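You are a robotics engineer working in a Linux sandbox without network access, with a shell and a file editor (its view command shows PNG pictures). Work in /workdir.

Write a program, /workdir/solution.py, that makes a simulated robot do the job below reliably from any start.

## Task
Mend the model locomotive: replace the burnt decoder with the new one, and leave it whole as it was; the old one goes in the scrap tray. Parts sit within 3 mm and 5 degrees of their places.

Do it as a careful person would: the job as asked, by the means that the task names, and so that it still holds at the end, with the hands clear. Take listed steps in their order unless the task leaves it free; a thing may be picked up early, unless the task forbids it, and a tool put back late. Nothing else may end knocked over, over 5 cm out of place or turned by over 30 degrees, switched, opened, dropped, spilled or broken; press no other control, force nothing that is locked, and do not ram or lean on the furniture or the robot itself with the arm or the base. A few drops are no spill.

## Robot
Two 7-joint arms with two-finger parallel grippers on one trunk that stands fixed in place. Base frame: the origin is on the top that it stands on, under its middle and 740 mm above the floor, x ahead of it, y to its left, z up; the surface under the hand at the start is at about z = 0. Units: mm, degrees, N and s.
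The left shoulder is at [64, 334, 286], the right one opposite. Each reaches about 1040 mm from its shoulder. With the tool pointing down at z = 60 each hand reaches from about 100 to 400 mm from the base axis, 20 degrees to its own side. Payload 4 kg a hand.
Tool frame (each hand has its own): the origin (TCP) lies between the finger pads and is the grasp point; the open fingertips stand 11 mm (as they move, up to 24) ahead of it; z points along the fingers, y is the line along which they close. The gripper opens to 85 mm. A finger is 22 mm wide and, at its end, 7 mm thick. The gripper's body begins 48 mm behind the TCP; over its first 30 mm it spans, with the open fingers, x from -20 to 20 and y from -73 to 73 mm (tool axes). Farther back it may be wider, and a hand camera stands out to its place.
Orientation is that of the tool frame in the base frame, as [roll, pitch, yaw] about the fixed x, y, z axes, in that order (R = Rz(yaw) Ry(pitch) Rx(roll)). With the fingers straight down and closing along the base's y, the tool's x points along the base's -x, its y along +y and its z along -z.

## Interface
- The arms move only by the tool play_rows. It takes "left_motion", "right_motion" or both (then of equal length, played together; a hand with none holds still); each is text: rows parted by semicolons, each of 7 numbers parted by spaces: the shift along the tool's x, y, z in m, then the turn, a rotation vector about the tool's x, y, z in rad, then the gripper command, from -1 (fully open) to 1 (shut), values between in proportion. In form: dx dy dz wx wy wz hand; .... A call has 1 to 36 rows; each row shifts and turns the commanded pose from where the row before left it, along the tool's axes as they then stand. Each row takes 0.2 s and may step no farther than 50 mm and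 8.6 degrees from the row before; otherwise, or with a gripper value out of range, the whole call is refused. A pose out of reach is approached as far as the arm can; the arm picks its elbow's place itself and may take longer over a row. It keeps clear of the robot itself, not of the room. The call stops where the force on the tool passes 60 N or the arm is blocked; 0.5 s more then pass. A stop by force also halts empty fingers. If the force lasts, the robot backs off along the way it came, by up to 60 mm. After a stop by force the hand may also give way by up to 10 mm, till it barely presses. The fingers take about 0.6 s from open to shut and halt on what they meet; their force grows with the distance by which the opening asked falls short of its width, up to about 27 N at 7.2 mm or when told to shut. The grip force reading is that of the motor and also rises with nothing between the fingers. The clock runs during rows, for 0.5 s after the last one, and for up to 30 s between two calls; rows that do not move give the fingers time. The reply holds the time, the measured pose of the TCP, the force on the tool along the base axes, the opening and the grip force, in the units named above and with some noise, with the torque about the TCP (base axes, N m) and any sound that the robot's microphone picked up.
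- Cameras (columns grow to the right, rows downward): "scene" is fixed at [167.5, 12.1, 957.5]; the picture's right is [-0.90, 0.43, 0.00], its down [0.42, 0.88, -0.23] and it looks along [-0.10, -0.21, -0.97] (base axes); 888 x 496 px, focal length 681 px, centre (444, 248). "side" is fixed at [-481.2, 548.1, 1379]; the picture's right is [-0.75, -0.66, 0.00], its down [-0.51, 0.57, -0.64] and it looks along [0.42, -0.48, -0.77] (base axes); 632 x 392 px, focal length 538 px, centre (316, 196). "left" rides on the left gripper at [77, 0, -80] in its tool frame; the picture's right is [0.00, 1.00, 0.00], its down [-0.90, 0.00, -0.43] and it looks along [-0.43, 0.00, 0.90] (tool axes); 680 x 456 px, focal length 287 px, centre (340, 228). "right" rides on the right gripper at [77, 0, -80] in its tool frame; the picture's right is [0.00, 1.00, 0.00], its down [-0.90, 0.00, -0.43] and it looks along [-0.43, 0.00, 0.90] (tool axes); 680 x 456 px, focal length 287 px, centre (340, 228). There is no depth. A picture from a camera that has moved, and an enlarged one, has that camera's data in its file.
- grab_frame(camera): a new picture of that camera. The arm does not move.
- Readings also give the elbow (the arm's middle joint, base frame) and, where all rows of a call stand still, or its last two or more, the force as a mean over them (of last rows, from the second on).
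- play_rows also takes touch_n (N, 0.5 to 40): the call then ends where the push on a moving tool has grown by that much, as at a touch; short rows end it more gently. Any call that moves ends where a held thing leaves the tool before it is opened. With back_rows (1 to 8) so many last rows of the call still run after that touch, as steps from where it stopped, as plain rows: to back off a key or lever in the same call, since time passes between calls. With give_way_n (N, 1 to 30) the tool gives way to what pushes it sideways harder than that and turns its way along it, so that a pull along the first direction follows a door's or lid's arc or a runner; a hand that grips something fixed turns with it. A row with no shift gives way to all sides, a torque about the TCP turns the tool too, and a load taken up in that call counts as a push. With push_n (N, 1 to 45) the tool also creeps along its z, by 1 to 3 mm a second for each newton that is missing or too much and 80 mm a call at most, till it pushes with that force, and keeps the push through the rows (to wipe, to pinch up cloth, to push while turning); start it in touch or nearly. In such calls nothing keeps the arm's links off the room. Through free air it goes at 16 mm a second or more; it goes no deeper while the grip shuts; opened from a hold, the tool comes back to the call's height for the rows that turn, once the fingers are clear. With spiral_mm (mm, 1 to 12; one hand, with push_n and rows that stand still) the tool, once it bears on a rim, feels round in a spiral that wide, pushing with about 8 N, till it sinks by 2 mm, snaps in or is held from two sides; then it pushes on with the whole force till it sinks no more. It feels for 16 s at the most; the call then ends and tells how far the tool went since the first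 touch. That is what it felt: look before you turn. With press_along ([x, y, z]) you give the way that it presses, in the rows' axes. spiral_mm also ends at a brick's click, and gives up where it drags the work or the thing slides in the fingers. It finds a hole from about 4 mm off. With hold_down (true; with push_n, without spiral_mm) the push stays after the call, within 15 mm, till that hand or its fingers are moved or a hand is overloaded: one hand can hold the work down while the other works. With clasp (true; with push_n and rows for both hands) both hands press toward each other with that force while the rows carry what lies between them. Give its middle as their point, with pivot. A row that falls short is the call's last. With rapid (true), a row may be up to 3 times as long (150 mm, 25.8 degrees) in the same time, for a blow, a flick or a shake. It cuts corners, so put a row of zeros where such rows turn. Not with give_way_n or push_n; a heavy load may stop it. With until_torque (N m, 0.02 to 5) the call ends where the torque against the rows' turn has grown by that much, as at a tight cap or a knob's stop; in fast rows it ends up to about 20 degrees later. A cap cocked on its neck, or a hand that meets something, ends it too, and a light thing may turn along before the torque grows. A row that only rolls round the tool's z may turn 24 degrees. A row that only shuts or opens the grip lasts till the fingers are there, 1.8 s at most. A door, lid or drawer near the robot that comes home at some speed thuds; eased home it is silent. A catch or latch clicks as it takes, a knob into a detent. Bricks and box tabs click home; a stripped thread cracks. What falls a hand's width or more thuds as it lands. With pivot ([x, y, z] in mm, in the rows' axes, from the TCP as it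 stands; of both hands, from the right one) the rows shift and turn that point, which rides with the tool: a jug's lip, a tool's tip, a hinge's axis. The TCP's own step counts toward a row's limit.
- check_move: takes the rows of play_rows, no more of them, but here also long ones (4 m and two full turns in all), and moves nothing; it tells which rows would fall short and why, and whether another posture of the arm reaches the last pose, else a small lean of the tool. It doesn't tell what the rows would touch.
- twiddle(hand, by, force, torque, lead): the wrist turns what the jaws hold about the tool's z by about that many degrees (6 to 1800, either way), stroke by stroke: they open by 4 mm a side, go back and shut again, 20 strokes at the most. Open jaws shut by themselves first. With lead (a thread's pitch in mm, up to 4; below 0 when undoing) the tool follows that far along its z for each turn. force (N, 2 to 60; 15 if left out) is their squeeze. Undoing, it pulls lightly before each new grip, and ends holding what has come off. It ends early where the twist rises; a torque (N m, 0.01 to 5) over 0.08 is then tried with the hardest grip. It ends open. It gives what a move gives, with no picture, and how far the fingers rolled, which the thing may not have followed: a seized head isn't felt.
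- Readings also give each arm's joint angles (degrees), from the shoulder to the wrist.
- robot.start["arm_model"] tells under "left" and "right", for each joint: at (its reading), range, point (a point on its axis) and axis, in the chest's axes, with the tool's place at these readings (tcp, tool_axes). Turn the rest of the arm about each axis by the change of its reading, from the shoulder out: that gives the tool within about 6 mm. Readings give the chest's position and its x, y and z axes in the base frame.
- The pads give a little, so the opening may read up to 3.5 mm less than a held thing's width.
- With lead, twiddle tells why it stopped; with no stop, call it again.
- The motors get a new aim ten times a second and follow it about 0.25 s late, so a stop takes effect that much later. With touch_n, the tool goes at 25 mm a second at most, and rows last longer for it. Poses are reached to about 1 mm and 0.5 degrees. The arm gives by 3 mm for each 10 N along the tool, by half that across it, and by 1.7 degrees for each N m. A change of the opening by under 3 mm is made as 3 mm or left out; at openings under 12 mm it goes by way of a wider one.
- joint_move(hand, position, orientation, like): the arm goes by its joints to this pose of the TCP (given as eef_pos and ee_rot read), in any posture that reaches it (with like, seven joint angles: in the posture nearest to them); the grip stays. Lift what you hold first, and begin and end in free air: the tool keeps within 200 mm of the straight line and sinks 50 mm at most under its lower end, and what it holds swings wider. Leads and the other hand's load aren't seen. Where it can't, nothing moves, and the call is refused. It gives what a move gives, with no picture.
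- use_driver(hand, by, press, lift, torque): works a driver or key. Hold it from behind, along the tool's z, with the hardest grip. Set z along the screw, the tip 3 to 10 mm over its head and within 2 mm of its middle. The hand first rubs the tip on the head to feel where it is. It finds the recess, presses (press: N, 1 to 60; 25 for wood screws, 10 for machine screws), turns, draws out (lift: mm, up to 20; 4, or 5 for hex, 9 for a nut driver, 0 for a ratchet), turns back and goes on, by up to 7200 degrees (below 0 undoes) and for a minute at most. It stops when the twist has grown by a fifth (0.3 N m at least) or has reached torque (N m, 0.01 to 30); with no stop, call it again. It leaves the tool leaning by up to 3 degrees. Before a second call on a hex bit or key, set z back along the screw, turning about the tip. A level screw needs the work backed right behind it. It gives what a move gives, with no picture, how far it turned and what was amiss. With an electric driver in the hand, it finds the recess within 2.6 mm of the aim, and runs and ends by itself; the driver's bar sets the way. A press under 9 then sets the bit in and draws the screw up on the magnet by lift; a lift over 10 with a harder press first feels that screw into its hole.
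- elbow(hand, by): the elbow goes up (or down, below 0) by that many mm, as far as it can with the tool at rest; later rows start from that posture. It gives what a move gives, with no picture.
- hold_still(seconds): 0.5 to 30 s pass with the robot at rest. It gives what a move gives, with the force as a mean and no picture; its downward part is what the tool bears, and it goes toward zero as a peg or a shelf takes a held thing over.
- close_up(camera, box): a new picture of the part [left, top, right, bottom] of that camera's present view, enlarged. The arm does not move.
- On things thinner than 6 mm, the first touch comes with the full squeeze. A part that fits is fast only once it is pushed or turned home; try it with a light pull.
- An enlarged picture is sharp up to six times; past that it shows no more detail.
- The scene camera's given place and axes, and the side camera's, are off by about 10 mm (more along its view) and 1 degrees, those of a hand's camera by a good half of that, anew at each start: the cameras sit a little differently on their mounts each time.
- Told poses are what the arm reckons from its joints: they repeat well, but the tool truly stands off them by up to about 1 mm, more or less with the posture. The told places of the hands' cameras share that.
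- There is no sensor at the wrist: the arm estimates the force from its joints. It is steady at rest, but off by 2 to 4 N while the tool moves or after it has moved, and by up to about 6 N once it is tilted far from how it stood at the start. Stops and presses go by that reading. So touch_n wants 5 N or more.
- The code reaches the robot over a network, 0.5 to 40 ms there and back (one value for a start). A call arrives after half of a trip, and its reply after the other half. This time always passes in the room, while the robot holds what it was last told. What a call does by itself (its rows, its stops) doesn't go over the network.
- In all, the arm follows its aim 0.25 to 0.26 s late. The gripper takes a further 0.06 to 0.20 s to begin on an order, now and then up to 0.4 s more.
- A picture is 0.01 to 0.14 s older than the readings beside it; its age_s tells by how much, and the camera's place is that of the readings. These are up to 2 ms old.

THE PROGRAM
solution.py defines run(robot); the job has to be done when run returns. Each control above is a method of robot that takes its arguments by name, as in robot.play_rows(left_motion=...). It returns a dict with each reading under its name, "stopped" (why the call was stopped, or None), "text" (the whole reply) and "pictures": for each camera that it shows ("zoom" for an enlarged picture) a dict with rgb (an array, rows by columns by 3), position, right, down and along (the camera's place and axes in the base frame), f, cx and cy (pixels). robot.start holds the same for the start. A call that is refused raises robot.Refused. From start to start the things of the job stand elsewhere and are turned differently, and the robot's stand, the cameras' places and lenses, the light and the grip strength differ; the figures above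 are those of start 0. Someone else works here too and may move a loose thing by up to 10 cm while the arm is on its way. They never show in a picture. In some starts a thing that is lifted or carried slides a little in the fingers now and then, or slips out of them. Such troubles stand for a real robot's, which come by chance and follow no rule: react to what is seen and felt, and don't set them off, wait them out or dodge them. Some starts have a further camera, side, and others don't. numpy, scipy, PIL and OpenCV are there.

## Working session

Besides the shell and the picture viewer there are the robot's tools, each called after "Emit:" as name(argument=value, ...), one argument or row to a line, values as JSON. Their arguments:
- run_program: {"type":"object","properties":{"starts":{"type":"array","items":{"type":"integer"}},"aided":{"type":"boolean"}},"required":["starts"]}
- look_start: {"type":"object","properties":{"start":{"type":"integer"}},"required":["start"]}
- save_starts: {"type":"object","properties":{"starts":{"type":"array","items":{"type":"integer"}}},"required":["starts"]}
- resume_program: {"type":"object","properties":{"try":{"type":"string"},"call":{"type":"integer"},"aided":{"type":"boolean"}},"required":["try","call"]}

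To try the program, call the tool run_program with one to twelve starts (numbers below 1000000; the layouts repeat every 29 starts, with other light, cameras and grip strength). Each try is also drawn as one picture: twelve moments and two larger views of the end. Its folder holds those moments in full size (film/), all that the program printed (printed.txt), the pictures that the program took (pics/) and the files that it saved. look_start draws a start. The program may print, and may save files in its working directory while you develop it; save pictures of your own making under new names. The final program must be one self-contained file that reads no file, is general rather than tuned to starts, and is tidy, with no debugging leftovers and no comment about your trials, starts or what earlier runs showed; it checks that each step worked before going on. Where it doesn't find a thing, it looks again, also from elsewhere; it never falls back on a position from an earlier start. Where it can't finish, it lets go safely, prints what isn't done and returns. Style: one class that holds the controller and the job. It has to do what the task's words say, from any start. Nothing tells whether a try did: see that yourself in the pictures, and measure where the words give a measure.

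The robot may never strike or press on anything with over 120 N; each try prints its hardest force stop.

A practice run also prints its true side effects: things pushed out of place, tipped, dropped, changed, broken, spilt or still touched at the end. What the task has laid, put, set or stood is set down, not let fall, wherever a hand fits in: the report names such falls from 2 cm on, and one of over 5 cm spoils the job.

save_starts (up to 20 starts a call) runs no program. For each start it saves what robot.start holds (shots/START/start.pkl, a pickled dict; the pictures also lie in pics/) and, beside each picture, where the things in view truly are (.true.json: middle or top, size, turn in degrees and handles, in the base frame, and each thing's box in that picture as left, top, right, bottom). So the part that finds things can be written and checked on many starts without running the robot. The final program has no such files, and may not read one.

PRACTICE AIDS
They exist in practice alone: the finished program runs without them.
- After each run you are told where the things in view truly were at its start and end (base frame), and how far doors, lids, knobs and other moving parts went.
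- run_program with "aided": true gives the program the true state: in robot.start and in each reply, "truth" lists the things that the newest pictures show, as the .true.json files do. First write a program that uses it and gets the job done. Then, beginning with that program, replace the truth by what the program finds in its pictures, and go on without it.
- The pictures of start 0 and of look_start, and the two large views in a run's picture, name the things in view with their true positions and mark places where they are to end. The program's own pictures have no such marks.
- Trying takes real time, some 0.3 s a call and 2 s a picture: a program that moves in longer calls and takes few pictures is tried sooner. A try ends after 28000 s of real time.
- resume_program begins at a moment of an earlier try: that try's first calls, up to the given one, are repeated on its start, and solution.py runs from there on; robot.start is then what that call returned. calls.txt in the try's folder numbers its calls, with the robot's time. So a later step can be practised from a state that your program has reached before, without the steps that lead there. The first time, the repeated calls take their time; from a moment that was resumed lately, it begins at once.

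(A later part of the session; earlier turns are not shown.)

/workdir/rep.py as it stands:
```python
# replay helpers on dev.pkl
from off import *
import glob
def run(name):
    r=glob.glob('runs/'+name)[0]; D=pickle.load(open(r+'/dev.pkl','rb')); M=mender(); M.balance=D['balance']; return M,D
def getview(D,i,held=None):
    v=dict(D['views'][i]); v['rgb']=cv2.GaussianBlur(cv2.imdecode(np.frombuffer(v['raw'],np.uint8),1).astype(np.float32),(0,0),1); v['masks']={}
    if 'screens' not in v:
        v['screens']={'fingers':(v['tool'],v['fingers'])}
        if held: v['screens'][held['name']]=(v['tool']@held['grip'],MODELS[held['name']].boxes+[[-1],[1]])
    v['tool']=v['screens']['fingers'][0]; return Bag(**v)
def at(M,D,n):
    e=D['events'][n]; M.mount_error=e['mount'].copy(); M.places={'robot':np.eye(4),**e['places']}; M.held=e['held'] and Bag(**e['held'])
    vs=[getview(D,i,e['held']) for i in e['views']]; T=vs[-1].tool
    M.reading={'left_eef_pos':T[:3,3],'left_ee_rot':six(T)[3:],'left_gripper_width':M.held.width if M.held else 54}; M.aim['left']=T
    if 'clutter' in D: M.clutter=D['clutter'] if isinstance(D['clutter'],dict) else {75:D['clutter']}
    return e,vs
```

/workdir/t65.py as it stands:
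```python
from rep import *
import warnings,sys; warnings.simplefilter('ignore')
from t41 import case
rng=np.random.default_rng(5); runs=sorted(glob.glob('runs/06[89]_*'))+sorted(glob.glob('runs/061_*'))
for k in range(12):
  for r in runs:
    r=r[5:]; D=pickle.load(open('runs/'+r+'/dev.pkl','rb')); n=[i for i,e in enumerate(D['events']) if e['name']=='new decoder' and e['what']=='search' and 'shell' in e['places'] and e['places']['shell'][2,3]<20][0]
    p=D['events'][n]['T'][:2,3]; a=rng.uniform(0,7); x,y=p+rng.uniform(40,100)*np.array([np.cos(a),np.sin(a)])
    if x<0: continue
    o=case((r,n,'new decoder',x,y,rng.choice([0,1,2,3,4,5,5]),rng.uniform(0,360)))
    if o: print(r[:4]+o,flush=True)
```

```bash
cd /workdir; sed -n 1,420p sol.py
```

```text
"""Mends the model locomotive: shell off, burnt decoder into the scrap tray, new decoder in, shell on again.

The left arm does the work and finds everything with its hand camera, by fitting box models of the things to the
pictures. Poses are 4 x 4 matrices in the base frame; units are mm, degrees and N.
"""
import re
from functools import cache
from itertools import islice, product
from types import SimpleNamespace as Bag

import cv2
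import numpy as np
from numpy.linalg import det, inv, norm
from scipy.spatial.transform import Rotation

UP = np.array([0., 0., 1.])


# Geometry

def unit(v):
    return v / (norm(v, axis=-1, keepdims=True) + 1e-12)


def wrap(angle):
    return (angle + 180) % 360 - 180


def turn(axes, degrees):
    return Rotation.from_euler(axes, degrees, degrees=True).as_matrix()


def pose(position=(0, 0, 0), rotation=np.eye(3)):
    T = np.eye(4)
    T[:3, :3], T[:3, 3] = rotation, position
    return T


def facing(heading, lean=0):
    """The tool pointing down, its camera side toward heading, and leaning to that side."""
    return turn('ZYX', [heading, lean, 180])


def apply(T, points):
    return np.asarray(points, float) @ T[:3, :3].T + T[:3, 3]


def raised(T, height):
    return pose(height * UP) @ T


def level(T, height):
    return pose([*T[:2, 3], height], turn('z', np.degrees(np.arctan2(T[1, 0], T[0, 0]))))


def nudged(T, step, axes=np.eye(3)):
    """T shifted (mm) and turned (degrees) about its own origin, along the given axes."""
    rotation = Rotation.from_rotvec(axes @ step[3:], degrees=True).as_matrix()
    return pose(T[:3, 3] + axes @ step[:3], rotation @ T[:3, :3])


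def apart(a, b):
    """Distance and angle between two poses."""
    return norm(a[:3, 3] - b[:3, 3]), np.degrees(Rotation.from_matrix(a[:3, :3].T @ b[:3, :3]).magnitude())


def slant(direction):
    """Angle between a unit vector and straight up."""
    return np.degrees(np.arccos(np.clip(direction[2], -1, 1)))


def boxes(*ranges):
    return np.array([np.transpose(r) for r in ranges], float)


def column(x, y, radius, top):
    """Ranges of three boxes that stand in for an upright cylinder."""
    halves = radius * np.array([(1, .4), (.72, .72), (.4, 1)])
    return [[(x - a, x + a), (y - b, y + b), (0, top)] for a, b in halves]


def corners(some_boxes):
    return np.array([point for box in some_boxes for point in product(*box.T)])


def centroid(some_boxes):
    return np.average(some_boxes.mean(1), axis=0, weights=np.ptp(some_boxes, axis=1).prod(1))


def box_distance(some_boxes, points):
    """Distance from each point to the nearest box; below 0 inside."""
    out = abs(points[:, None] - some_boxes.mean(1)) - (some_boxes[:, 1] - some_boxes[:, 0]) / 2
    return (norm(out.clip(0), axis=2) + out.max(2).clip(max=0)).min(1)


def ray_hits(some_boxes, T, eye, rays):
    """How far each ray goes to each of the boxes, whose frame has the pose T; infinite where it misses."""
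    ends = (some_boxes - (eye - T[:3, 3]) @ T[:3, :3]) / ((rays @ T[:3, :3])[:, None, None] + 1e-12)
    near, far = ends.min(2).max(2), ends.max(2).min(2)
    return np.where((near <= far) & (near > 0), near, np.inf)


def project(view, T, points):
    """Pixels and depths of points whose frame has the pose T in the camera's."""
    local = apply(T, points)
    depth = np.maximum(local[..., 2], 1)
    return view.centre + view.f * local[..., :2] / depth[..., None], depth


def sample(image, pixels):
    return cv2.remap(image, pixels.astype(np.float32), None, cv2.INTER_LINEAR, borderMode=cv2.BORDER_REPLICATE)


# The things and the hand

def model(parts, mark, rests=((0, 0),), creased=()):
    """A thing made of boxes (colour, x range, y range, z range, edge radius; a flat disc has None for it).

    mark is the part by whose colour it is spotted, and creased are the colours on which the edges between two faces
    show. rests are the ways in which it can lie (roll, pitch). The model lists points along all edges, each with the
    normals of the two faces that meet there.
    """
    solid = boxes(*[part[1:4] for part in parts])
    spacing = max(1, np.ptp(solid[0], axis=0).max() / 30)
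    rows = []
    for index, (box, (*_, radius)) in enumerate(zip(solid, parts)):
        middle, size = box.mean(0), box[1] - box[0]
        if radius is None:
            spokes = [turn('z', angle)[:, 0] for angle in range(0, 360, 10)]
            rows += [[*middle + size * (spoke + UP) / 2, *UP, *spoke, 0, index] for spoke in spokes]
            continue
        for axis, a, b in product(range(3), (-1, 1), (-1, 1)):
            along, first, second = np.roll(np.eye(3), -axis, 0) * [[1], [a], [b]]
            length = max(0, size[axis] - 2 * radius - 1)
            count = int(length / spacing) + 1
            for place in length * ((np.arange(count) + .5) / count - .5):
                rows.append([*middle + size * (first + second) / 2 + place * along, *first, *second, radius, index])
    rows = np.array(rows)
    return Bag(colours=[part[0] for part in parts], mark=mark, creased=creased, rests=[turn('xy', r) for r in rests],
               boxes=solid, corners=corners(solid), size=np.ptp(corners(solid)),
               discs=[index for index, part in enumerate(parts) if part[4] is None],
               points=rows[:, :3], first=rows[:, 3:6], second=rows[:, 6:9], radius=rows[:, 9:10],
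               part=rows[:, 10].astype(int))


# Shell and chassis share one frame: the middle of the deck, x toward the nose. A decoder's x points to its orange end.
DECK = 51
SOCKET = pose([20.1, 0, 13.35])
HOMES = {'shell': pose([-.5, 0, 0]), 'new decoder': SOCKET, 'burnt decoder': SOCKET}
DECODER_PARTS = [('blue', (-14.9, 8), (-8.9, 8.9), (-2.8, 9.9), 0), ('orange', (8, 14.95), (-9, 9), (-2.9, 10.5), 1),
                 ('gold', (-11, 1), (-1.5, 1.5), (-10, -2.8), .5), ('gold', (6.2, 11.6), (-1.5, 1.5), (-10, -2.8), .5)]
DECODER_WAYS = dict(mark=1, rests=[(0, 0), (42, 0), (-42, 0), (90, 0), (-90, 0), (180, 0), (0, 90), (0, -90)],
                    creased=('blue', 'orange'))
MODELS = {
    'shell': model([('orange', (-19.5, 65.15), (-19, 19), (0, 37.5), 1.5),
                    ('orange', (-65.3, -19.5), (-27, 27), (0, 54.6), 1),
                    ('grey', (-65.65, -19.2), (-27.9, 27.9), (54.6, 57), .5),
                    ('grey', (35.2, 41.3), (-3.05, 3.05), (37.5, 50.7), 2),
                    ('grey', (65.15, 65.45), (-12.2, 12.2), (7, 32.8), 0)],
                   mark=0, rests=[(0, 0), (90, 0), (-90, 0), (0, -90), (180, 6)]),
    'chassis': model([('green', (-8, 52), (-14, 14), (1.7, 1.9), 0),
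                      ('orange', (41, 49), (-4, 4), (1.9, 2.4), None)], mark=0),
    'tray': model([('grey', (-41.3, 41.3), (-36.3, 36.3), (0, 21), 1)], mark=0),
    'new decoder': model(DECODER_PARTS, **DECODER_WAYS),
    'burnt decoder': model(DECODER_PARTS + [('sooty', (-11.8, 5), (-8.4, 8.4), (9.9, 10), None)], **DECODER_WAYS),
}
SOLIDS = {name: thing.boxes for name, thing in MODELS.items()} | {
    'chassis': boxes([(-116, 116), (-38, 38), (-51, -40)], [(-108, 108), (-28, 28), (-40, -36)],
                     [(-116, 116), (-19, 19), (-40, -32)], [(-97, 97), (-18, 18), (-32, -7)],
                     [(-76, 76), (-28, 28), (-32, 0)], [(-8, 52), (-14, 14), (0, 2)], [(5, 34), (-4.5, 4.5), (0, 10)],
                     [(-50, -20), (-11, 11), (0, 22)], [(-20, -9), (-8, 8), (0, 20)],
                     [(57, 63), (-16, 16), (0, 8)], [(-63, -57), (-24, 24), (0, 8)]),
    'tray': boxes([(-42, 42), (-37, 37), (0, 4)], [(-43, -38), (-38, 38), (0, 22)], [(38, 43), (-38, 38), (0, 22)],
                  [(-43, 43), (-38, -33), (0, 22)], [(-43, 43), (33, 38), (0, 22)]),
    'pad': boxes([(-30, 30), (-22, 22), (0, 12)]),
    'leaflet': boxes([(0, 100), (-212, 212), (0, 297)]),
    # Trunk, mast, the columns of the arms, and the space behind, which the arm can't reach without meeting the mast.
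    'robot': boxes(*column(0, 0, 47, 105), *column(-35, 0, 30, 900), *column(60, -330, 46, 600),
                   *column(60, 330, 46, 340), [(-500, -140), (-600, 100), (0, 900)]),
}
LEAFLET_SLOPE = pose(rotation=turn('y', 26.8))

# Where the fingers may take a thing: (spot, how far the tips reach past it, heading, width, cost).
DECODER_HOLDS = [((0, 0, 3.5), 5, 0, 18, 0), ((0, 0, 3.5), 5, 90, 30, 2), ((0, 0, 3.5), 0, 90, 30, 5)]
HOLDS = {'new decoder': DECODER_HOLDS, 'burnt decoder': DECODER_HOLDS,
         'shell': [((3, 0, 19), 15, 0, 38, 0), ((50, 0, 22), 10, 0, 38, 12),
                   ((-42, 0, 42), 10, 0, 55, 10), ((-42.4, 0, 51.5), 7, 90, 46, 12)]}

# How a thing is pressed home: from what height, with what force, and above what height a touch counts as one on a
# rim, for each go.
PRESSING = {'new decoder': (10, 17, (4, 4, 4)), 'shell': (12, 30, (10, 6, 6))}

# What flat things look like from above: patches of (colour, height, x range, y range, weight), and yaws to try.
TEMPLATES = {
    'tray': ([('grey', 14, (-42, 42), (-37, 37), 2.9), ('grey', 14, (-52, 52), (-47, 47), -2.9)], range(0, 180, 3)),
    'pad': ([('pink', 10, (-30, 30), (-22, 22), 2.1), ('pink', 10, (-40, 40), (-32, 32), -2.1)], range(0, 180, 2)),
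    'leaflet': ([('paper', 2, (1, 7), (-210, 210), .6), ('table', 0, (-7, -1), (-210, 210), .6),
                 ('paper', 2, (1, 7), (214, 240), -.1), ('paper', 2, (1, 7), (-240, -214), -.1)], range(-45, 46)),
}

# Colours by their red-blue (a) and green (b) shares, once the picture is balanced on the table.
TABLE_COLOUR = np.array([.29, .337, .374])
COLOURS = {
    'orange': lambda a, b: (a > .19) & (b < .1 * a) & (b > -.55 * a),
    'gold': lambda a, b: (a > .15) & (b > .33 * a) & (b < 2 * a),
    'blue': lambda a, b: (a < -.06) & (b < .02) & (a + 2 * b < -.15) & (b > a),
    'green': lambda a, b: (b > .06) & (b > 2 * abs(a + .02)),
    'pink': lambda a, b: (a > .04) & (b < -.08) & (b < -1.1 * a),
    'grey': lambda a, b: (abs(a + .03) < .032) & (abs(b) < .04),
    'sooty': lambda a, b: (abs(a - .06) < .12) & (abs(b) < .06),
    'paper': lambda a, b: (abs(a - .035) < .04) & (abs(b) < .06),
    'table': lambda a, b: (abs(a + .095) < .033) & (abs(b - .015) < .035),
}
DULL = ('grey', 'sooty')

# The table in front of the robot in cells, and the places from which the left hand overlooks it.
CELL = 2
GRID = np.stack(np.meshgrid(np.arange(-40, 540, CELL), np.arange(-540, 180, CELL)), -1).astype(float)
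OVERLOOKS = [pose(place, facing(heading, lean)) for place, heading, lean in [
    ((200, -150, 400), 180, 0), ((170, -150, 380), 270, 0), ((170, -100, 380), 360, 0), ((130, -130, 330), 200, -10),
    ((200, -270, 300), 250, 0), ((220, 0, 330), 330, -10), ((200, -240, 300), 360, 0)]]
HUB = (180, -140)
RELEASE = 7
MOST_LEAN = 52
# How much a thing may tilt in the hand to be pressed home: as it is taken, and after it has slid.
LEVEL_ENOUGH, USABLE_TILT = 21, 32
# One that has fallen over gets there by steps: these tilts are tried in turn for its next grasp.
TILT_STEPS = (LEVEL_ENOUGH, 85, 55, 145)
# The poses in which the hands rest, each with a roomy posture of its arm.
RESTS = {'left': dict(position=[170, -150, 380], orientation=[180, 0, -90], like=[83, 25, 11, 61, -5, 94, 17]),
         'right': dict(position=[330, -450, 460], orientation=[180, 0, 180], like=[45, -7, 61, 82, 6, 102, -164])}


def finger_length(width):
    """How far the fingertips stand ahead of the TCP at this opening."""
    return .92 * np.sqrt(57.15 ** 2 - (width / 2 - 4.9) ** 2) - 28.6


def finger_boxes(width):
    """What the fingers may hide from the hand camera."""
    half, tip = width / 2, finger_length(width)
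    one = boxes([(-11.5, 11.5), (half - .3, half + 7.5), (tip - 38, tip + .5)],
                [(-14, 14), (half + 6, half + 16), (tip - 55, tip - 11)], [(-20, 20), (half, 73), (-80, tip - 37)])
    return np.concatenate([one, np.sort(one * [1, -1, 1], axis=1)])


@cache
def hand_spheres(width):
    """The hand, its camera and the wrist as spheres (x, y, z, radius) in the tool frame."""
    half, tip = width / 2, finger_length(width)
    links = [(half + y, tip - z, r) for y, z, r in ((7, 17, 7), (10, 30, 8), (10, 46, 13), (26, 52, 10))]
    links += [(55 + width / 14, -63 - width / 4, 14), (45 + width / 5, -50, 14), (20, -62, 14)]
    finger = [(x, half + y, tip - z, 0) for x, y, z in product(np.linspace(-11, 11, 7), (0, 7.5), (0, 5, 12, 20, 30))]
    finger += [(x, *link) for x in (-7, 7) for link in links]
    body = [(0, 0, z, 50) for z in range(-98, -340, -30)] + [(77, 0, -85, 30), (50, 0, -100, 30), (45, 0, -185, 50)]
    return np.concatenate([finger, np.multiply(finger, [1, -1, 1, 1]), body])


def own_gap(T):
    """How far a hand at that pose is from the robot's trunk and the columns of its arms."""
    spheres = hand_spheres(40)
    return np.min(box_distance(SOLIDS['robot'], apply(T, spheres[:, :3])) - spheres[:, 3])


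@cache
def fitting_grasps(name):
    """All ways in which the hand fits round the thing. A grasp's grip is the pose of the thing in the tool frame."""
    grasps = []
    for (spot, depth, heading, width, cost), flip, lean in product(HOLDS[name], (0, 180), range(-180, 180, 10)):
        rotation, spheres = facing(heading + flip, lean), hand_spheres(width + 4)
        tool = pose(spot - rotation[:, 2] * (finger_length(width) - depth), rotation)
        if np.min(box_distance(SOLIDS[name], apply(tool, spheres[:, :3])) - spheres[:, 3]) > .8:
            grasps.append(Bag(grip=inv(tool), spot=spot, width=width, cost=cost, central=cost < 5))
    return grasps


def tilt_in_hand(grasp):
    return slant(-grasp.grip[:3, 2])


def resting(thing, rotation, spot, floor):
    """The pose of a thing that lies so turned on a floor of that height."""
    return pose([*spot[:2], floor - (thing.corners @ rotation[2]).min()], rotation)


def can_right(grasp, place):
    """Whether a thing that is held so can be set down on an empty table more upright than it lay at that place."""
    thing, spheres = MODELS[grasp.name], hand_spheres(grasp.width + RELEASE)
    tools = [resting(thing, rest, (0, 0), 0) @ inv(grasp.grip) for rest in thing.rests
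             if slant(rest[:, 2]) < slant(place[:3, 2]) - 20]
    return any(slant(-T[:3, 2]) < MOST_LEAN and np.min(apply(T, spheres[:, :3])[:, 2] - spheres[:, 3]) > 1.2
               for T in tools)


class Mender:
    """The controller and the job. A step that goes wrong raises RuntimeError and is begun again from a fresh look."""

    def __init__(self, robot):
        self.robot = robot
        self.reading = robot.start
        self.aim = {hand: self.tool(hand) for hand in ('left', 'right')}
        self.opening = {'left': 85, 'right': 85}
        self.shoulder = np.array(robot.start['arm_model']['left']['point'][0][:2])
        self.camera_in_tool = inv(self.tool()) @ self.told_camera(robot.start['pictures']['left'])
        self.mount_error = np.zeros(6)
        self.balance = None
        self.overviews = []
        self.places = {'robot': np.eye(4)}
        self.clutter = {}
        self.bare = np.zeros(GRID.shape[:2], np.uint8)
        self.held = None
        self.last_taken = None
        self.latched = {'shell': True, 'burnt decoder': True, 'new decoder': False}
        self.mishaps = []

    # Moving

    def ask(self, control, **arguments):
        """Calls the robot, and notes from the sounds in its reply whether a part has snapped in or popped out."""
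        reply = getattr(self.robot, control)(**arguments)
        for sound in re.findall('snap|pop', ' '.join(re.findall('heard.*', reply['text']))):
            self.latched[self.last_taken] = sound == 'snap'
        return reply

    def tool(self, hand='left'):
        return pose(self.reading[hand + '_eef_pos'], turn('xyz', self.reading[hand + '_ee_rot']))

    def width(self):
        return self.reading['left_gripper_width']

    def span(self, T):
        """From the left shoulder to the wrist of a hand at that pose, seen from above."""
        return apply(T, [0, 0, -310])[:2] - self.shoulder

    def twist(self, T):
        """The heading, counted from the middle of the left wrist's range, and the heading of that middle."""
        middle = np.degrees(np.arctan2(*(T[:2, 3] - self.shoulder)[::-1])) - 5
        return wrap(np.degrees(np.arctan2(T[1, 1], T[0, 1])) + 90 - middle), middle

    def glide(self, start, goal, step, angle):
        """Poses on the straight way to the goal; the hand spins the way round that the wrist allows."""
        ends = []
        for T in (start, goal):
            heading = sum(self.twist(T))
            lean = Rotation.from_matrix(T[:3, :3] @ facing(heading).T).as_rotvec(degrees=True)
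            ends.append(np.r_[T[:3, 3], lean, heading])
        change = ends[1] - ends[0]
        count = int(max(norm(change[:3]) / step, (norm(change[3:6]) + abs(change[6])) / angle)) + 1
        return [nudged(pose(rotation=facing(row[6])), row[:6]) for row in np.linspace(*ends, count + 1)[1:]]

    def poses(self, way, step, angle, still):
        """A pose for each row along the way, with so many rows at rest at its end."""
        legs = [(a, b) for a, b in zip(way, way[1:]) if max(apart(a, b)) > .01]
        return [T for a, b in legs for T in self.glide(a, b, step, angle)] + [way[-1]] * still

    def rows(self, poses, hand='left', openings=None):
        steps = [inv(a) @ b for a, b in zip([self.aim[hand]] + poses, poses)]
        rows = [(*step[:3, 3] / 1000, *Rotation.from_matrix(step[:3, :3]).as_rotvec(), 1 - opening / 42.5)
                for step, opening in zip(steps, openings or [self.opening[hand]] * len(steps))]
        return '; '.join(' '.join('%.7f' % value for value in row) for row in rows)

    def play(self, poses, hand='left', openings=None, **options):
        """Takes the hand through the poses. Tells whether a touch that was asked for ended that early."""
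        for first in range(0, len(poses), 36):
            batch = poses[first:first + 36]
            self.reading = self.ask('play_rows', **{hand + '_motion': self.rows(batch, hand, openings)}, **options)
            self.aim[hand] = batch[-1]
            text, stopped = self.reading['text'], self.reading['stopped']
            distance, angle = apart(self.tool(hand), batch[-1])
            held_up = 'out of reach' in text or (not options and (distance > 6 or angle > 2.5))
            if stopped or held_up or 'spiral_mm' in options:
                self.aim[hand] = self.tool(hand)
                if 'as much as was asked' in text or 'spiral_mm' in options:
                    return True
                if 'left the tool' not in text:
                    self.mishaps.append(poses[-1])
                raise RuntimeError(stopped or 'the arm fell short of its aim')
        return False

    def move(self, *stops, step=40, angle=8, still=0, hand='left', **options):
        return self.play(self.poses([self.aim[hand], *stops], step, angle, still), hand, **options)

    def settle(self, goal):
        """Brings the tool to a goal close by, in free air, correcting for the friction in the joints."""
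        self.move(goal, step=5, angle=2, still=1)
        for _ in range(3):
            miss = (goal - self.tool())[:3, 3]
            if norm(miss * [1, 1, .5]) < .7:
                break
            self.move(pose(.6 * miss) @ self.aim['left'], still=1)

    def back_off(self, goal, step):
        """Draws the tool out of a contact, and takes up the aim anew, which pressing may have shifted."""
        self.move(goal, step=step, angle=2, still=2, touch_n=40)
        self.aim['left'] = self.tool()

    def rise(self, hand):
        """Takes an empty hand straight up, over the tallest things."""
        self.move(raised(self.aim[hand], max(0, 320 - self.aim[hand][2, 3])), hand=hand)

    def rest(self, hand):
        """Takes the arm by its joints to its usual posture."""
        self.rise(hand)
        self.reading = self.ask('joint_move', hand=hand, **RESTS[hand])
        self.aim[hand] = self.tool(hand)

    def raise_elbow(self):
        """Lifts the left elbow if it has swung out to the side, where the arm might lean on things."""
        if abs(det([unit(self.span(self.tool())), self.reading['left_elbow'][:2] - self.shoulder])) > 130:
            self.reading = self.ask('elbow', hand='left', by=300)

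    def set_jaws(self, opening):
        if opening != self.opening['left']:
            self.opening['left'] = opening
            self.play([self.aim['left']])

    # Keeping clear

    def distance(self, points, skip=()):
        """How far each point is from the table, the known things and the clutter."""
```

```bash
cd /workdir; pkill -f t65.py; grep -v " OK " t65.txt; wc -l t65.txt; sed -n 420,860p sol.py
```

```text
061_start268 (223,26) rest5 yaw246: g18/180>180@240,20 g18/180>180@240,20 g18/180>180@240,20 g18/180>180@240,20 g18/180>180@240,20 g18/180>180@240,20 cpu90
72 t65.txt
        """How far each point is from the table, the known things and the clutter."""
        gaps = [box_distance(SOLIDS[name], apply(inv(place), points))
                for name, place in self.places.items() if name not in skip]
        cells = (points[None, :, :2] - GRID[0, 0]) / CELL
        gaps += [np.maximum(sample(gap, cells)[0], points[:, 2] - height) for height, gap in self.clutter.items()]
        return np.min([points[:, 2]] + gaps, axis=0)

    def clearance(self, T, width, skip=()):
        spheres = hand_spheres(width)
        return np.min(self.distance(apply(T, spheres[:, :3]), skip) - spheres[:, 3])

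    def in_sight(self, name, place, point, tool):
        """Whether nothing else stands between the camera of a hand at that pose and a point of the thing."""
        ray = np.linspace(point, (tool @ self.camera_in_tool)[:3, 3], 30)[2:]
        return self.distance(ray[box_distance(SOLIDS[name], apply(inv(place), ray)) > 0], {name}).min() > 3

    def is_clear(self, T, load, margin, sag=0):
        """Whether the hand and its load keep that far from all but the robot, even if the load sags by that share."""
        if not load:
            return self.clearance(T, self.width(), {'robot'}) > margin
        points = apply(T @ load.grip, MODELS[load.name].points[::7])
        points -= sag * min(np.ptp(points[:, 2]), 60) * UP
        hand = self.clearance(T, load.width, {load.name, 'robot'})
        return min(hand, self.distance(points, {load.name}).min()) > margin

    def route(self, start, goal, load, detours=(False, True)):
        """Up, across and down to the goal, no higher than it takes to keep clear even if the load sags.

        Where the hand would swing against the robot itself, it goes by way of the hub and makes its turn there.
        """
        for height, detour in product(range(90, 420, 15), detours):
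            first, last = (raised(T, max(0, height - T[2, 3])) for T in (start, goal))
            least = min(0, own_gap(first), own_gap(last)) - 1
            way = [first] + [pose([*HUB, T[2, 3]], T[:3, :3]) for T in (first, last) if detour] + [last]
            poses = [last, first] + self.poses(way, 15, 10, 0)
            if all(self.is_clear(T, load, 12, .5) and own_gap(T) > least for T in poses):
                return way + [goal]
        raise RuntimeError('there is no clear way')

    def way(self, *stops, grasp=None):
        """The corners of a way to these poses in turn that the arm can follow, or None.

        An empty hand takes the grasp, if one is given, at the first stop; a load is put down at the next stop.
        """
        if any(abs(self.twist(stop)[0]) > 168 for stop in stops):
            return None
        for detours in ((False, True), (True,)):
            way = [self.aim['left']]
            try:
                for stop, load in zip(stops, [self.held, None] if self.held else [None, grasp, None]):
                    way += self.route(way[-1], stop, load, detours)
                verdict = self.ask('check_move', left_motion=self.rows(self.poses(way, 300, 70, 1)))['text']
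            except (RuntimeError, self.robot.Refused):
                break
            if 'every row is in reach' in verdict:
                return way
            if 'would meet' not in verdict:
                break
        return None

    def travel(self, goal):
        way = self.way(goal) or self.route(self.aim['left'], goal, self.held)
        self.move(*way, step=25 if self.held else 40, angle=6 if self.held else 8, still=2)
        if apart(self.tool(), goal)[0] > 3:
            self.aim['left'] = self.tool()
            self.move(goal, still=1)
        self.raise_elbow()

    # Pictures

    @staticmethod
    def told_camera(picture):
        return pose(picture['position'], np.transpose([picture[axis] for axis in ('right', 'down', 'along')]))

    def camera(self, view, error=None):
        return view.told @ nudged(np.eye(4), self.mount_error if error is None else error)

    def view(self, picture):
        screens = {'fingers': (self.tool(), finger_boxes(self.width()))}
        if self.held:
            screens[self.held.name] = (self.tool() @ self.held.grip, MODELS[self.held.name].boxes + [[-1], [1]])
        return Bag(rgb=cv2.GaussianBlur(picture['rgb'].astype(np.float32), (0, 0), 1), f=picture['f'],
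                   centre=np.array([picture['cx'], picture['cy']]) - .5, size=np.array(picture['rgb'].shape[1::-1]),
                   told=self.told_camera(picture), screens=screens, masks={})

    def look(self, points=None, margin=6):
        """A picture from the left hand, enlarged round the points if some are given."""
        if points is not None:
            whole = self.view(self.robot.start['pictures']['left'])
            whole.told = self.tool() @ self.camera_in_tool
            pixels, depth = project(whole, inv(self.camera(whole)), points)
            zoom = np.min(whole.size / (np.ptp(pixels, axis=0) + 2 * margin * whole.f / depth.mean()))
            if zoom > 1.05:
                half = whole.size / min(zoom, 5) / 2
                middle = np.clip((pixels.min(0) + pixels.max(0)) / 2, half, whole.size - half)
                box = [int(round(value)) for value in (*middle - half, *middle + half)]
                return self.view(self.ask('close_up', camera='left', box=box)['pictures']['zoom'])
        return self.view(self.ask('grab_frame', camera='left')['pictures']['left'])

    def balance_colours(self, view):
        """Takes the commonest colour on the table near the robot for the table's, and so learns the colour cast."""
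        ground = np.insert(GRID[70:300:2, 40:150:2], 2, 0, axis=2)
        colours = sample(view.rgb, project(view, inv(self.camera(view)), ground)[0]).reshape(-1, 3) + 1
        colours /= colours.sum(1, keepdims=True)
        commonest = max(colours[::20], key=lambda colour: np.sum(norm(colours - colour, axis=1) < .012))
        self.balance = np.float32(TABLE_COLOUR / colours[norm(colours - commonest, axis=1) < .015].mean(0))

    def mask(self, view, colour):
        if colour not in view.masks:
            red, green, blue = np.moveaxis(view.rgb * self.balance, -1, 0)
            total = red + green + blue + 10
            view.masks[colour] = np.float32(COLOURS[colour]((red - blue) / total, (2 * green - red - blue) / total))
        return view.masks[colour]

    def render(self, thing, T, view, pixels):
        """Which part of the thing each pixel shows: -1 for none, -2 behind the hand or outside the picture."""
        camera = self.camera(view)
        eye, rays = camera[:3, 3], np.c_[(pixels - view.centre) / view.f, np.ones(len(pixels))] @ camera[:3, :3].T
        reach = ray_hits(thing.boxes, T, eye, rays)
        for index in thing.discs:
            low, high = thing.boxes[index, :, :2]
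            hits = apply(inv(T), eye + rays * reach[:, [index]].clip(max=1e4))[:, :2]
            reach[norm((2 * hits - low - high) / (high - low), axis=1) > 1, index] = np.inf
        part = np.where(np.isfinite(reach.min(1)), reach.argmin(1), -1)
        for name, (place, solid) in view.screens.items():
            if MODELS.get(name) is not thing:
                part[ray_hits(solid, place, eye, rays).min(1) < reach.min(1)] = -2
        part[np.any((pixels < 3) | (pixels > view.size - 4), axis=1)] = -2
        return part

    def likeness(self, thing, T, views, count=22):
        """Overlap (0 to 1) of the thing's colours at that pose with those in the two views that show it best."""
        scores = []
        for view in views:
            outline = project(view, inv(self.camera(view)) @ T, thing.corners)[0].clip(0, view.size)
            spread = (np.arange(count ** 2)[:, None] * [.7548777, .5698403] % 1 - .5) * 1.4 + .5
            pixels = outline.min(0) + np.ptp(outline, axis=0) * spread
            part = self.render(thing, T, view, pixels)
            shown = np.array(thing.colours + ['', ''])[part]
            both = either = 0
            for colour in set(thing.colours):
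                counts = shown == colour if colour in DULL else (part > -2) & ~np.isin(shown, DULL)
                seen = (sample(self.mask(view, colour), pixels[None])[0] > .5) & counts
                weight = 2 if colour in ('orange', 'gold') else 1
                both += weight * np.sum(seen & (shown == colour))
                either += weight * np.sum(seen | (shown == colour))
            scores.append(both / (either + count / 2))
        return np.mean(sorted(scores)[-2:])

    def climb(self, thing, T, views, steps, axes=np.eye(3)):
        """Improves the likeness by ever smaller steps (mm and degrees) along the axes."""
        best = self.likeness(thing, T, views, 36)
        for scale in (1, .5, .25):
            for _ in range(8):
                before = best
                for step in [sign * scale * row for row in np.diag(steps) if row.any() for sign in (1, -1)]:
                    trial = nudged(T, step, axes)
                    score = self.likeness(thing, trial, views, 36)
                    if score > best + .002:
                        best, T = score, trial
                if best == before:
                    break
        return T

    def match_edges(self, thing, T, view, reach):
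        """Pairs the thing's outline, colour borders and creases with edges in the picture within reach (mm)."""
        local = inv(self.camera(view)) @ T
        sight = inv(local)[:3, 3] - thing.points
        front = [np.sum(normal * sight, 1) > 0 for normal in (thing.first, thing.second)]
        tangent, corner = np.cross(thing.first, thing.second), thing.first + thing.second
        outward = unit(np.cross(tangent, sight))
        outward *= np.sign(np.sum(outward * corner, 1))[:, None]
        inner, outer = (self.render(thing, T, view, project(view, local, thing.points + side * outward)[0])
                        for side in (-.7, .7))
        names = np.array(thing.colours + ['', ''])
        own = (inner == thing.part) | ((outer == thing.part) & front[0] & front[1])
        crease = front[0] & front[1] & (inner == outer) & np.isin(names[inner], thing.creased)
        visible = own & (front[0] | front[1]) & (np.minimum(inner, outer) > -2)
        keep = np.flatnonzero(visible & (crease | (names[inner] != names[outer])))
        if len(keep) < 5:
            return None
        points = (thing.points + (front[0] ^ front[1])[:, None] * thing.radius * (outward - corner))[keep]
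        pixels, depth = project(view, local, points)
        along = unit(project(view, local, points + tangent[keep])[0] - pixels)
        across = along[:, ::-1] * [1, -1]
        across *= np.sign(np.sum(across * (project(view, local, points + outward[keep])[0] - pixels), 1))[:, None]
        scale = np.median(depth) / view.f
        span = int(max(2, reach / scale)) + 5
        steps = np.arange(-span, span + 1)

        def profile(image):
            lines = pixels[:, None] + steps[:, None] * across[:, None]
            return sum(sample(image, lines + s * along[:, None]) for s in (-2, 0, 2)) / 3

        inside = sum((1. * (names[inner] == colour) - (names[outer] == colour))[keep, None]
                     * profile(self.mask(view, colour)) for colour in set(thing.colours))
        border = cv2.filter2D(inside, -1, np.array([[1, 1, 1, 0, 0, 0, -1, -1, -1]]) / 3).clip(0, 1)
        for colour in thing.creased:
            solid = cv2.dilate(profile(self.mask(view, colour)), np.ones((1, 7)))
            border = np.where((crease & (names[inner] == colour))[keep, None], solid, border)
        slope = norm(np.gradient(profile(view.rgb), axis=1), axis=2)
        rows = np.arange(len(keep))
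        best = np.argmax(np.sqrt(slope) * border * (1 - .3 * abs(steps) / span) * (abs(steps) <= span - 4), axis=1)
        found = (border[rows, best] > .4) & (slope[rows, best] > 1.5)
        best = best.clip(3, 2 * span - 3)
        for _ in range(2):
            best += np.argmax([slope[rows, best + d] for d in (-1, 0, 1)], axis=0) - 1
        before, peak, after = (slope[rows, best + d] for d in (-1, 0, 1))
        shift = steps[best] + np.clip((before - after) / (2 * np.minimum(before + after - 2 * peak, -1e-6)), -.5, .5)
        return Bag(view=view, points=points[found], across=across[found], scale=scale, sought=len(keep),
                   pixels=(pixels + shift[:, None] * across)[found]) if found.any() else None

    def fit(self, thing, prior, slack, views, axes=np.eye(3), reaches=(3, 1.5, .8, .5), calibrate=False):
        """Refines a pose on the edges in the views; gives it with the share of the edges that then lie on the model.

        slack is how far the prior may be off, along and about the axes. With calibrate the error in the camera's
        mounting is found along with it.
        """
        free = 12 if calibrate else 6
        slack, x = np.r_[slack, 5, 5, 8, .6, .6, .6][:free], np.r_[np.zeros(6), self.mount_error]
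        for reach in reaches:
            matches = [m for m in (self.match_edges(thing, nudged(prior, x[:6], axes), v, reach) for v in views) if m]
            if not matches:
                return prior, 0
            noise = np.concatenate([np.full(len(m.points), np.hypot(.1, .7 * m.scale)) for m in matches])
            weight = np.concatenate([np.full(len(m.points), 50 / max(m.sought, 50)) for m in matches]) / noise ** 2

            def misses(x):
                T = nudged(prior, x[:6], axes)
                gaps = [project(m.view, inv(self.camera(m.view, x[6:])) @ T, m.points)[0] - m.pixels for m in matches]
                return np.concatenate([m.scale * np.sum(m.across * gap, 1) for m, gap in zip(matches, gaps)])

            for tolerance in (.6, .4, .25, .15):
                miss = misses(x)
                slopes = np.array([(misses(x + d) - miss) / .01 for d in .01 * np.eye(12)[:free]])
                trust = weight / (1 + (miss / (noise + tolerance * reach)) ** 2) ** 2
                x[:free] -= np.linalg.solve(slopes * trust @ slopes.T + np.diag(slack ** -2),
                                            slopes * trust @ miss + x[:free] / slack ** 2)
            self.mount_error = x[6:].copy()
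        return nudged(prior, x[:6], axes), np.sum(abs(misses(x)) < 3 * noise) / sum(m.sought for m in matches)

    def calibrate(self, prior, views):
        """Finds the error in the camera's mounting from close views of the shell on the chassis; gives its pose.

        A first guess comes from how the shell seems to shift as the hand turns.
        """
        shell = MODELS['shell']
        causes = np.vstack([np.c_[np.eye(3)[:, :2], -view.told[:3, :3]] for view in views])
        for place in (prior, prior @ pose([35, 0, 0], turn('z', 180))):
            self.mount_error = np.zeros(6)
            shifts = [self.climb(shell, place, [view], [10, 10, 10, 0, 0, 4])[:3, 3] - place[:3, 3] for view in views]
            guess = np.linalg.solve(causes.T @ causes + np.diag([0, 0, .05, .05, .05]), causes.T @ np.ravel(shifts))
            place, self.mount_error[:3] = pose([*guess[:2], 0]) @ place, guess[2:]
            for reaches in ((12, 8, 5, 3), (3, 1.5, .8, .5)):
                place, share = self.fit(shell, level(place, DECK), [10, 10, .3, .2, .2, 3], self.overviews + views,
                                        reaches=reaches, calibrate=True)
            if share > .65:
                return place
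        self.mount_error = np.zeros(6)
        raise RuntimeError('the shell does not show clearly enough to calibrate the camera')

    # Finding things

    def ground_map(self, views, colour, height):
        """For each view and table cell whether that colour shows there at that height; NaN where it can't be seen."""
        layers = []
        for view in views:
            pixels = project(view, inv(self.camera(view)), np.insert(GRID, 2, height, axis=2))[0]
            visible = np.pad(np.ones(view.size[::-1] - 2, np.float32), 1)
            for place, box in [(place, box) for place, solid in view.screens.values() for box in solid]:
                outline = project(view, inv(self.camera(view)) @ place, corners([box]))[0]
                cv2.fillConvexPoly(visible, cv2.convexHull(np.int32(outline.clip(-5000, 5000))), 0)
            layers.append(np.where(sample(visible, pixels) > .5, sample(self.mask(view, colour), pixels), np.nan))
        return np.array(layers)

    def find_flat(self, name, views):
        """Finds a thing that always stands on the table by its template; tells whether it did."""
        patches, yaws = TEMPLATES[name]
        maps = {}
        for colour, height, *_ in patches:
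            layers = self.ground_map(views, colour, height)
            maps[colour] = np.float32((np.nansum(layers, 0) + .004) / (np.isfinite(layers).sum(0) + .01))
        size = int(max(norm(np.abs([xs, ys]).max(1)) for _, _, xs, ys, _ in patches) / CELL) + 2
        offsets = CELL * (np.stack(np.mgrid[-size:size + 1, -size:size + 1][::-1], -1))
        best, place = 0, None
        for yaw in yaws:
            local, score = offsets @ turn('z', yaw)[:2, :2], 0
            for colour, _, xs, ys, weight in patches:
                depth = np.minimum(local - [xs[0], ys[0]], [xs[1], ys[1]] - local).min(2)
                kernel = np.float32(np.clip(depth / CELL + .5, 0, 1))
                score += weight * cv2.filter2D(maps[colour], -1, kernel / kernel.sum(), borderType=cv2.BORDER_CONSTANT)
            cell = np.unravel_index(np.argmax(score), score.shape)
            if score[cell] > best:
                best, place = score[cell], pose([*GRID[cell], 0], turn('z', yaw))
        found = best > .55
        if found and name == 'tray':
            fits = [self.fit_tray(place @ pose(rotation=turn('z', yaw)), views) for yaw in (0, 90)]
            place, share = max(fits, key=lambda fit: fit[1])
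            found = share > .4
        if found:
            self.places[name] = place @ LEAFLET_SLOPE if name == 'leaflet' else place
        return found

    def fit_tray(self, prior, views):
        place, share = self.fit(MODELS['tray'], prior, [4, 4, .3, .2, .2, 3], views, reaches=(5, 3, 1.5))
        return level(place, 0), share

    def spots(self, name, view):
        """Rays toward the patches in a picture that have the colour and size of the thing's mark."""
        thing, camera = MODELS[name], self.camera(view)
        size = np.prod(np.ptp(thing.boxes[thing.mark], axis=0).clip(5)) ** (1 / 3) * view.f / camera[2, 3]
        mask = self.mask(view, thing.colours[thing.mark])
        blob = cv2.GaussianBlur(mask, (0, 0), size / 2) - cv2.GaussianBlur(mask, (0, 0), size * 1.2)
        peaks = np.argwhere((blob > .08) & (blob >= cv2.dilate(blob, np.ones((2 * int(size) + 1,) * 2))))
        rays = unit(np.c_[(peaks[:, ::-1] - view.centre) / view.f, np.ones(len(peaks))] @ camera[:3, :3].T)
        wanted = rays[:, 2] < -.4
        lookalikes = {'leaflet'} if name in ('shell', 'chassis') else {'leaflet', *HOMES} - {name}
        for other in lookalikes & set(self.places):
            wanted &= np.isinf(ray_hits(SOLIDS[other] + [[-2], [2]], self.places[other], camera[:3, 3], rays).min(1))
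        return rays[wanted]

    def refine(self, thing, T, views):
        stride = thing.size / 12
        T = self.climb(thing, T, views, [stride, stride, stride, 0, 0, 8])
        for _ in range(2):
            T, share = self.fit(thing, T, [4, 4, 4, 3, 3, 6], views, reaches=(stride, stride / 2, .8))
        likeness = self.likeness(thing, T, views, 40)
        sunk = max(0, -3 - apply(T, thing.corners)[:, 2].min())
        return Bag(place=T, likeness=likeness, score=likeness + share / 3 - sunk / 20)

    def search(self, name, views):
        """The pose in which the thing best explains the views, with its likeness.

        Where the fit leaves a doubt, the other ways of lying on the same spot are tried as well.
        """
        thing, guesses = MODELS[name], []
        mark, middle = centroid(thing.boxes[np.equal(thing.colours, thing.colours[thing.mark])]), centroid(thing.boxes)
        on_rails = name == 'chassis' or (name == 'shell' and self.latched[name])
        rests, floors = (thing.rests[:1], [DECK]) if on_rails else (thing.rests, [0, 12, DECK])
        for view in views:
            eye = self.camera(view)[:3, 3]
            for ray, rest, floor in product(self.spots(name, view), rests, floors):
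                trials = []
                for yaw in range(0, 360, 24):
                    T = resting(thing, turn('z', yaw) @ rest, (0, 0), floor)
                    T[:3, 3] += eye + ray * (apply(T, mark) - eye)[2] / ray[2] - apply(T, mark)
                    trials.append(T)
                T = max(trials, key=lambda T: self.likeness(thing, T, [view], 14))
                on_table = np.all((T[:2, 3] > GRID[0, 0]) & (T[:2, 3] < GRID[-1, -1]))
                if on_table and (name != 'chassis' or apart(T, self.places[name])[0] < 130):
                    guesses.append(T)
        guesses = sorted(guesses, key=lambda T: -self.likeness(thing, T, views))[:6]
        if name in self.places:
            guesses.append(self.places[name])
        if not guesses:
            return None, 0
        best = max((self.refine(thing, T, views) for T in guesses), key=lambda fit: fit.score)
        if best.likeness > .3 and best.score < 1.1:
            heading = level(best.place, 0)[:3, :3]
            others = [pose(apply(best.place, middle), heading @ turn('z', flip) @ rest) @ pose(-middle)
                      for rest, flip in product(rests, (0, 180))]
            best = max([best] + [self.refine(thing, T, views) for T in others], key=lambda fit: fit.score)
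        return best.place, best.likeness

    def get_ready_to_look(self):
        """Opens the empty fingers out of the camera's way, and undoes a flip of the wrist."""
        if not self.held:
            self.set_jaws(54)
            if self.reading['left_joint angles'][5] < 0:
                self.attempt(lambda: self.rest('left'))

    def overlook(self, index):
        self.get_ready_to_look()
        self.travel(OVERLOOKS[index])
        self.overviews = self.overviews[-2:] + [self.look()]

    def spot(self, name, views):
        """Looks for a thing in pictures from afar; tells whether it shows."""
        if name in TEMPLATES:
            return self.find_flat(name, views)
        place, likeness = self.search(name, views)
        if likeness > .3:
            self.places[name] = place
        return likeness > .3

    def hunt(self, name):
        """Looks over the table from one place after another till the thing shows."""
        for index in range(len(OVERLOOKS)):
            self.overlook(index)
            if index >= 2 and self.spot(name, self.overviews):
                return
        raise RuntimeError('the %s is nowhere to be seen' % name)

    def views_of(self, name, heights=(90, 140, 210), margin=20):
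        """Pictures of where the thing should be, from two sides."""
        self.get_ready_to_look()
        place, views, used = self.places[name], [], []
        points = apply(place, MODELS[name].corners)
        middle = np.r_[points.mean(0)[:2], points[:, 2].max()]
        now = sum(self.twist(self.aim['left']))
        inward = unit(OVERLOOKS[0][:3, 3] - middle) * [1, 1, 0]
        for height, shift, swing in product(heights, (0, 80, 200), (0, 45, -45, 90, -90, 135, -135, 180)):
            T = pose(middle + height * UP + shift * inward, facing(now + swing))
            eye = (T @ self.camera_in_tool)[:3, 3]
            pixel = apply(inv(T @ self.camera_in_tool), middle)
            if (all(unit(eye - middle) @ other < .9 for other in used) and -.6 < pixel[1] / pixel[2] < .2
                    and abs(pixel[0] / pixel[2]) < .8 and self.strain(T) < .6 and self.clearance(T, 55) > 12
                    and self.in_sight(name, place, middle + 4 * UP, T) and self.way(T)):
                self.travel(T)
                views.append(self.look(points, margin))
                used.append(unit(eye - middle))
                if len(views) == 2:
                    break
        return views or [self.look()]

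    def inspect(self, name):
        """Measures where the thing lies now, and looks for it anew if it has gone. Gives the pictures it used."""
        lost = name not in self.places
        for _ in range(5):
            if lost:
                self.hunt(name)
            views, expected = self.views_of(name), self.places[name]
            place, likeness = self.search(name, views)
            lost = likeness < .45
            if not lost:
                self.places[name] = place
                if apart(place, expected)[0] < 20:
                    return views
        raise RuntimeError('the %s could not be made out' % name)

    def track(self, name):
        """Corrects the place of a thing from a close picture; it must be nearly where it was."""
        thing, prior = MODELS[name], self.places[name]
        views = [self.look(apply(prior, thing.corners))]
        place, share = self.fit(thing, prior, [2, 2, .6, .5, .5, 1.5], views)
        if share < .3 or self.likeness(thing, place, views) < .45:
            raise RuntimeError('the %s is not where it was' % name)
        self.places[name] = place

    def track_chassis(self, views):
        """Measures the chassis by its circuit board. It rolls on the rails, so it may have gone some way along them."""
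```

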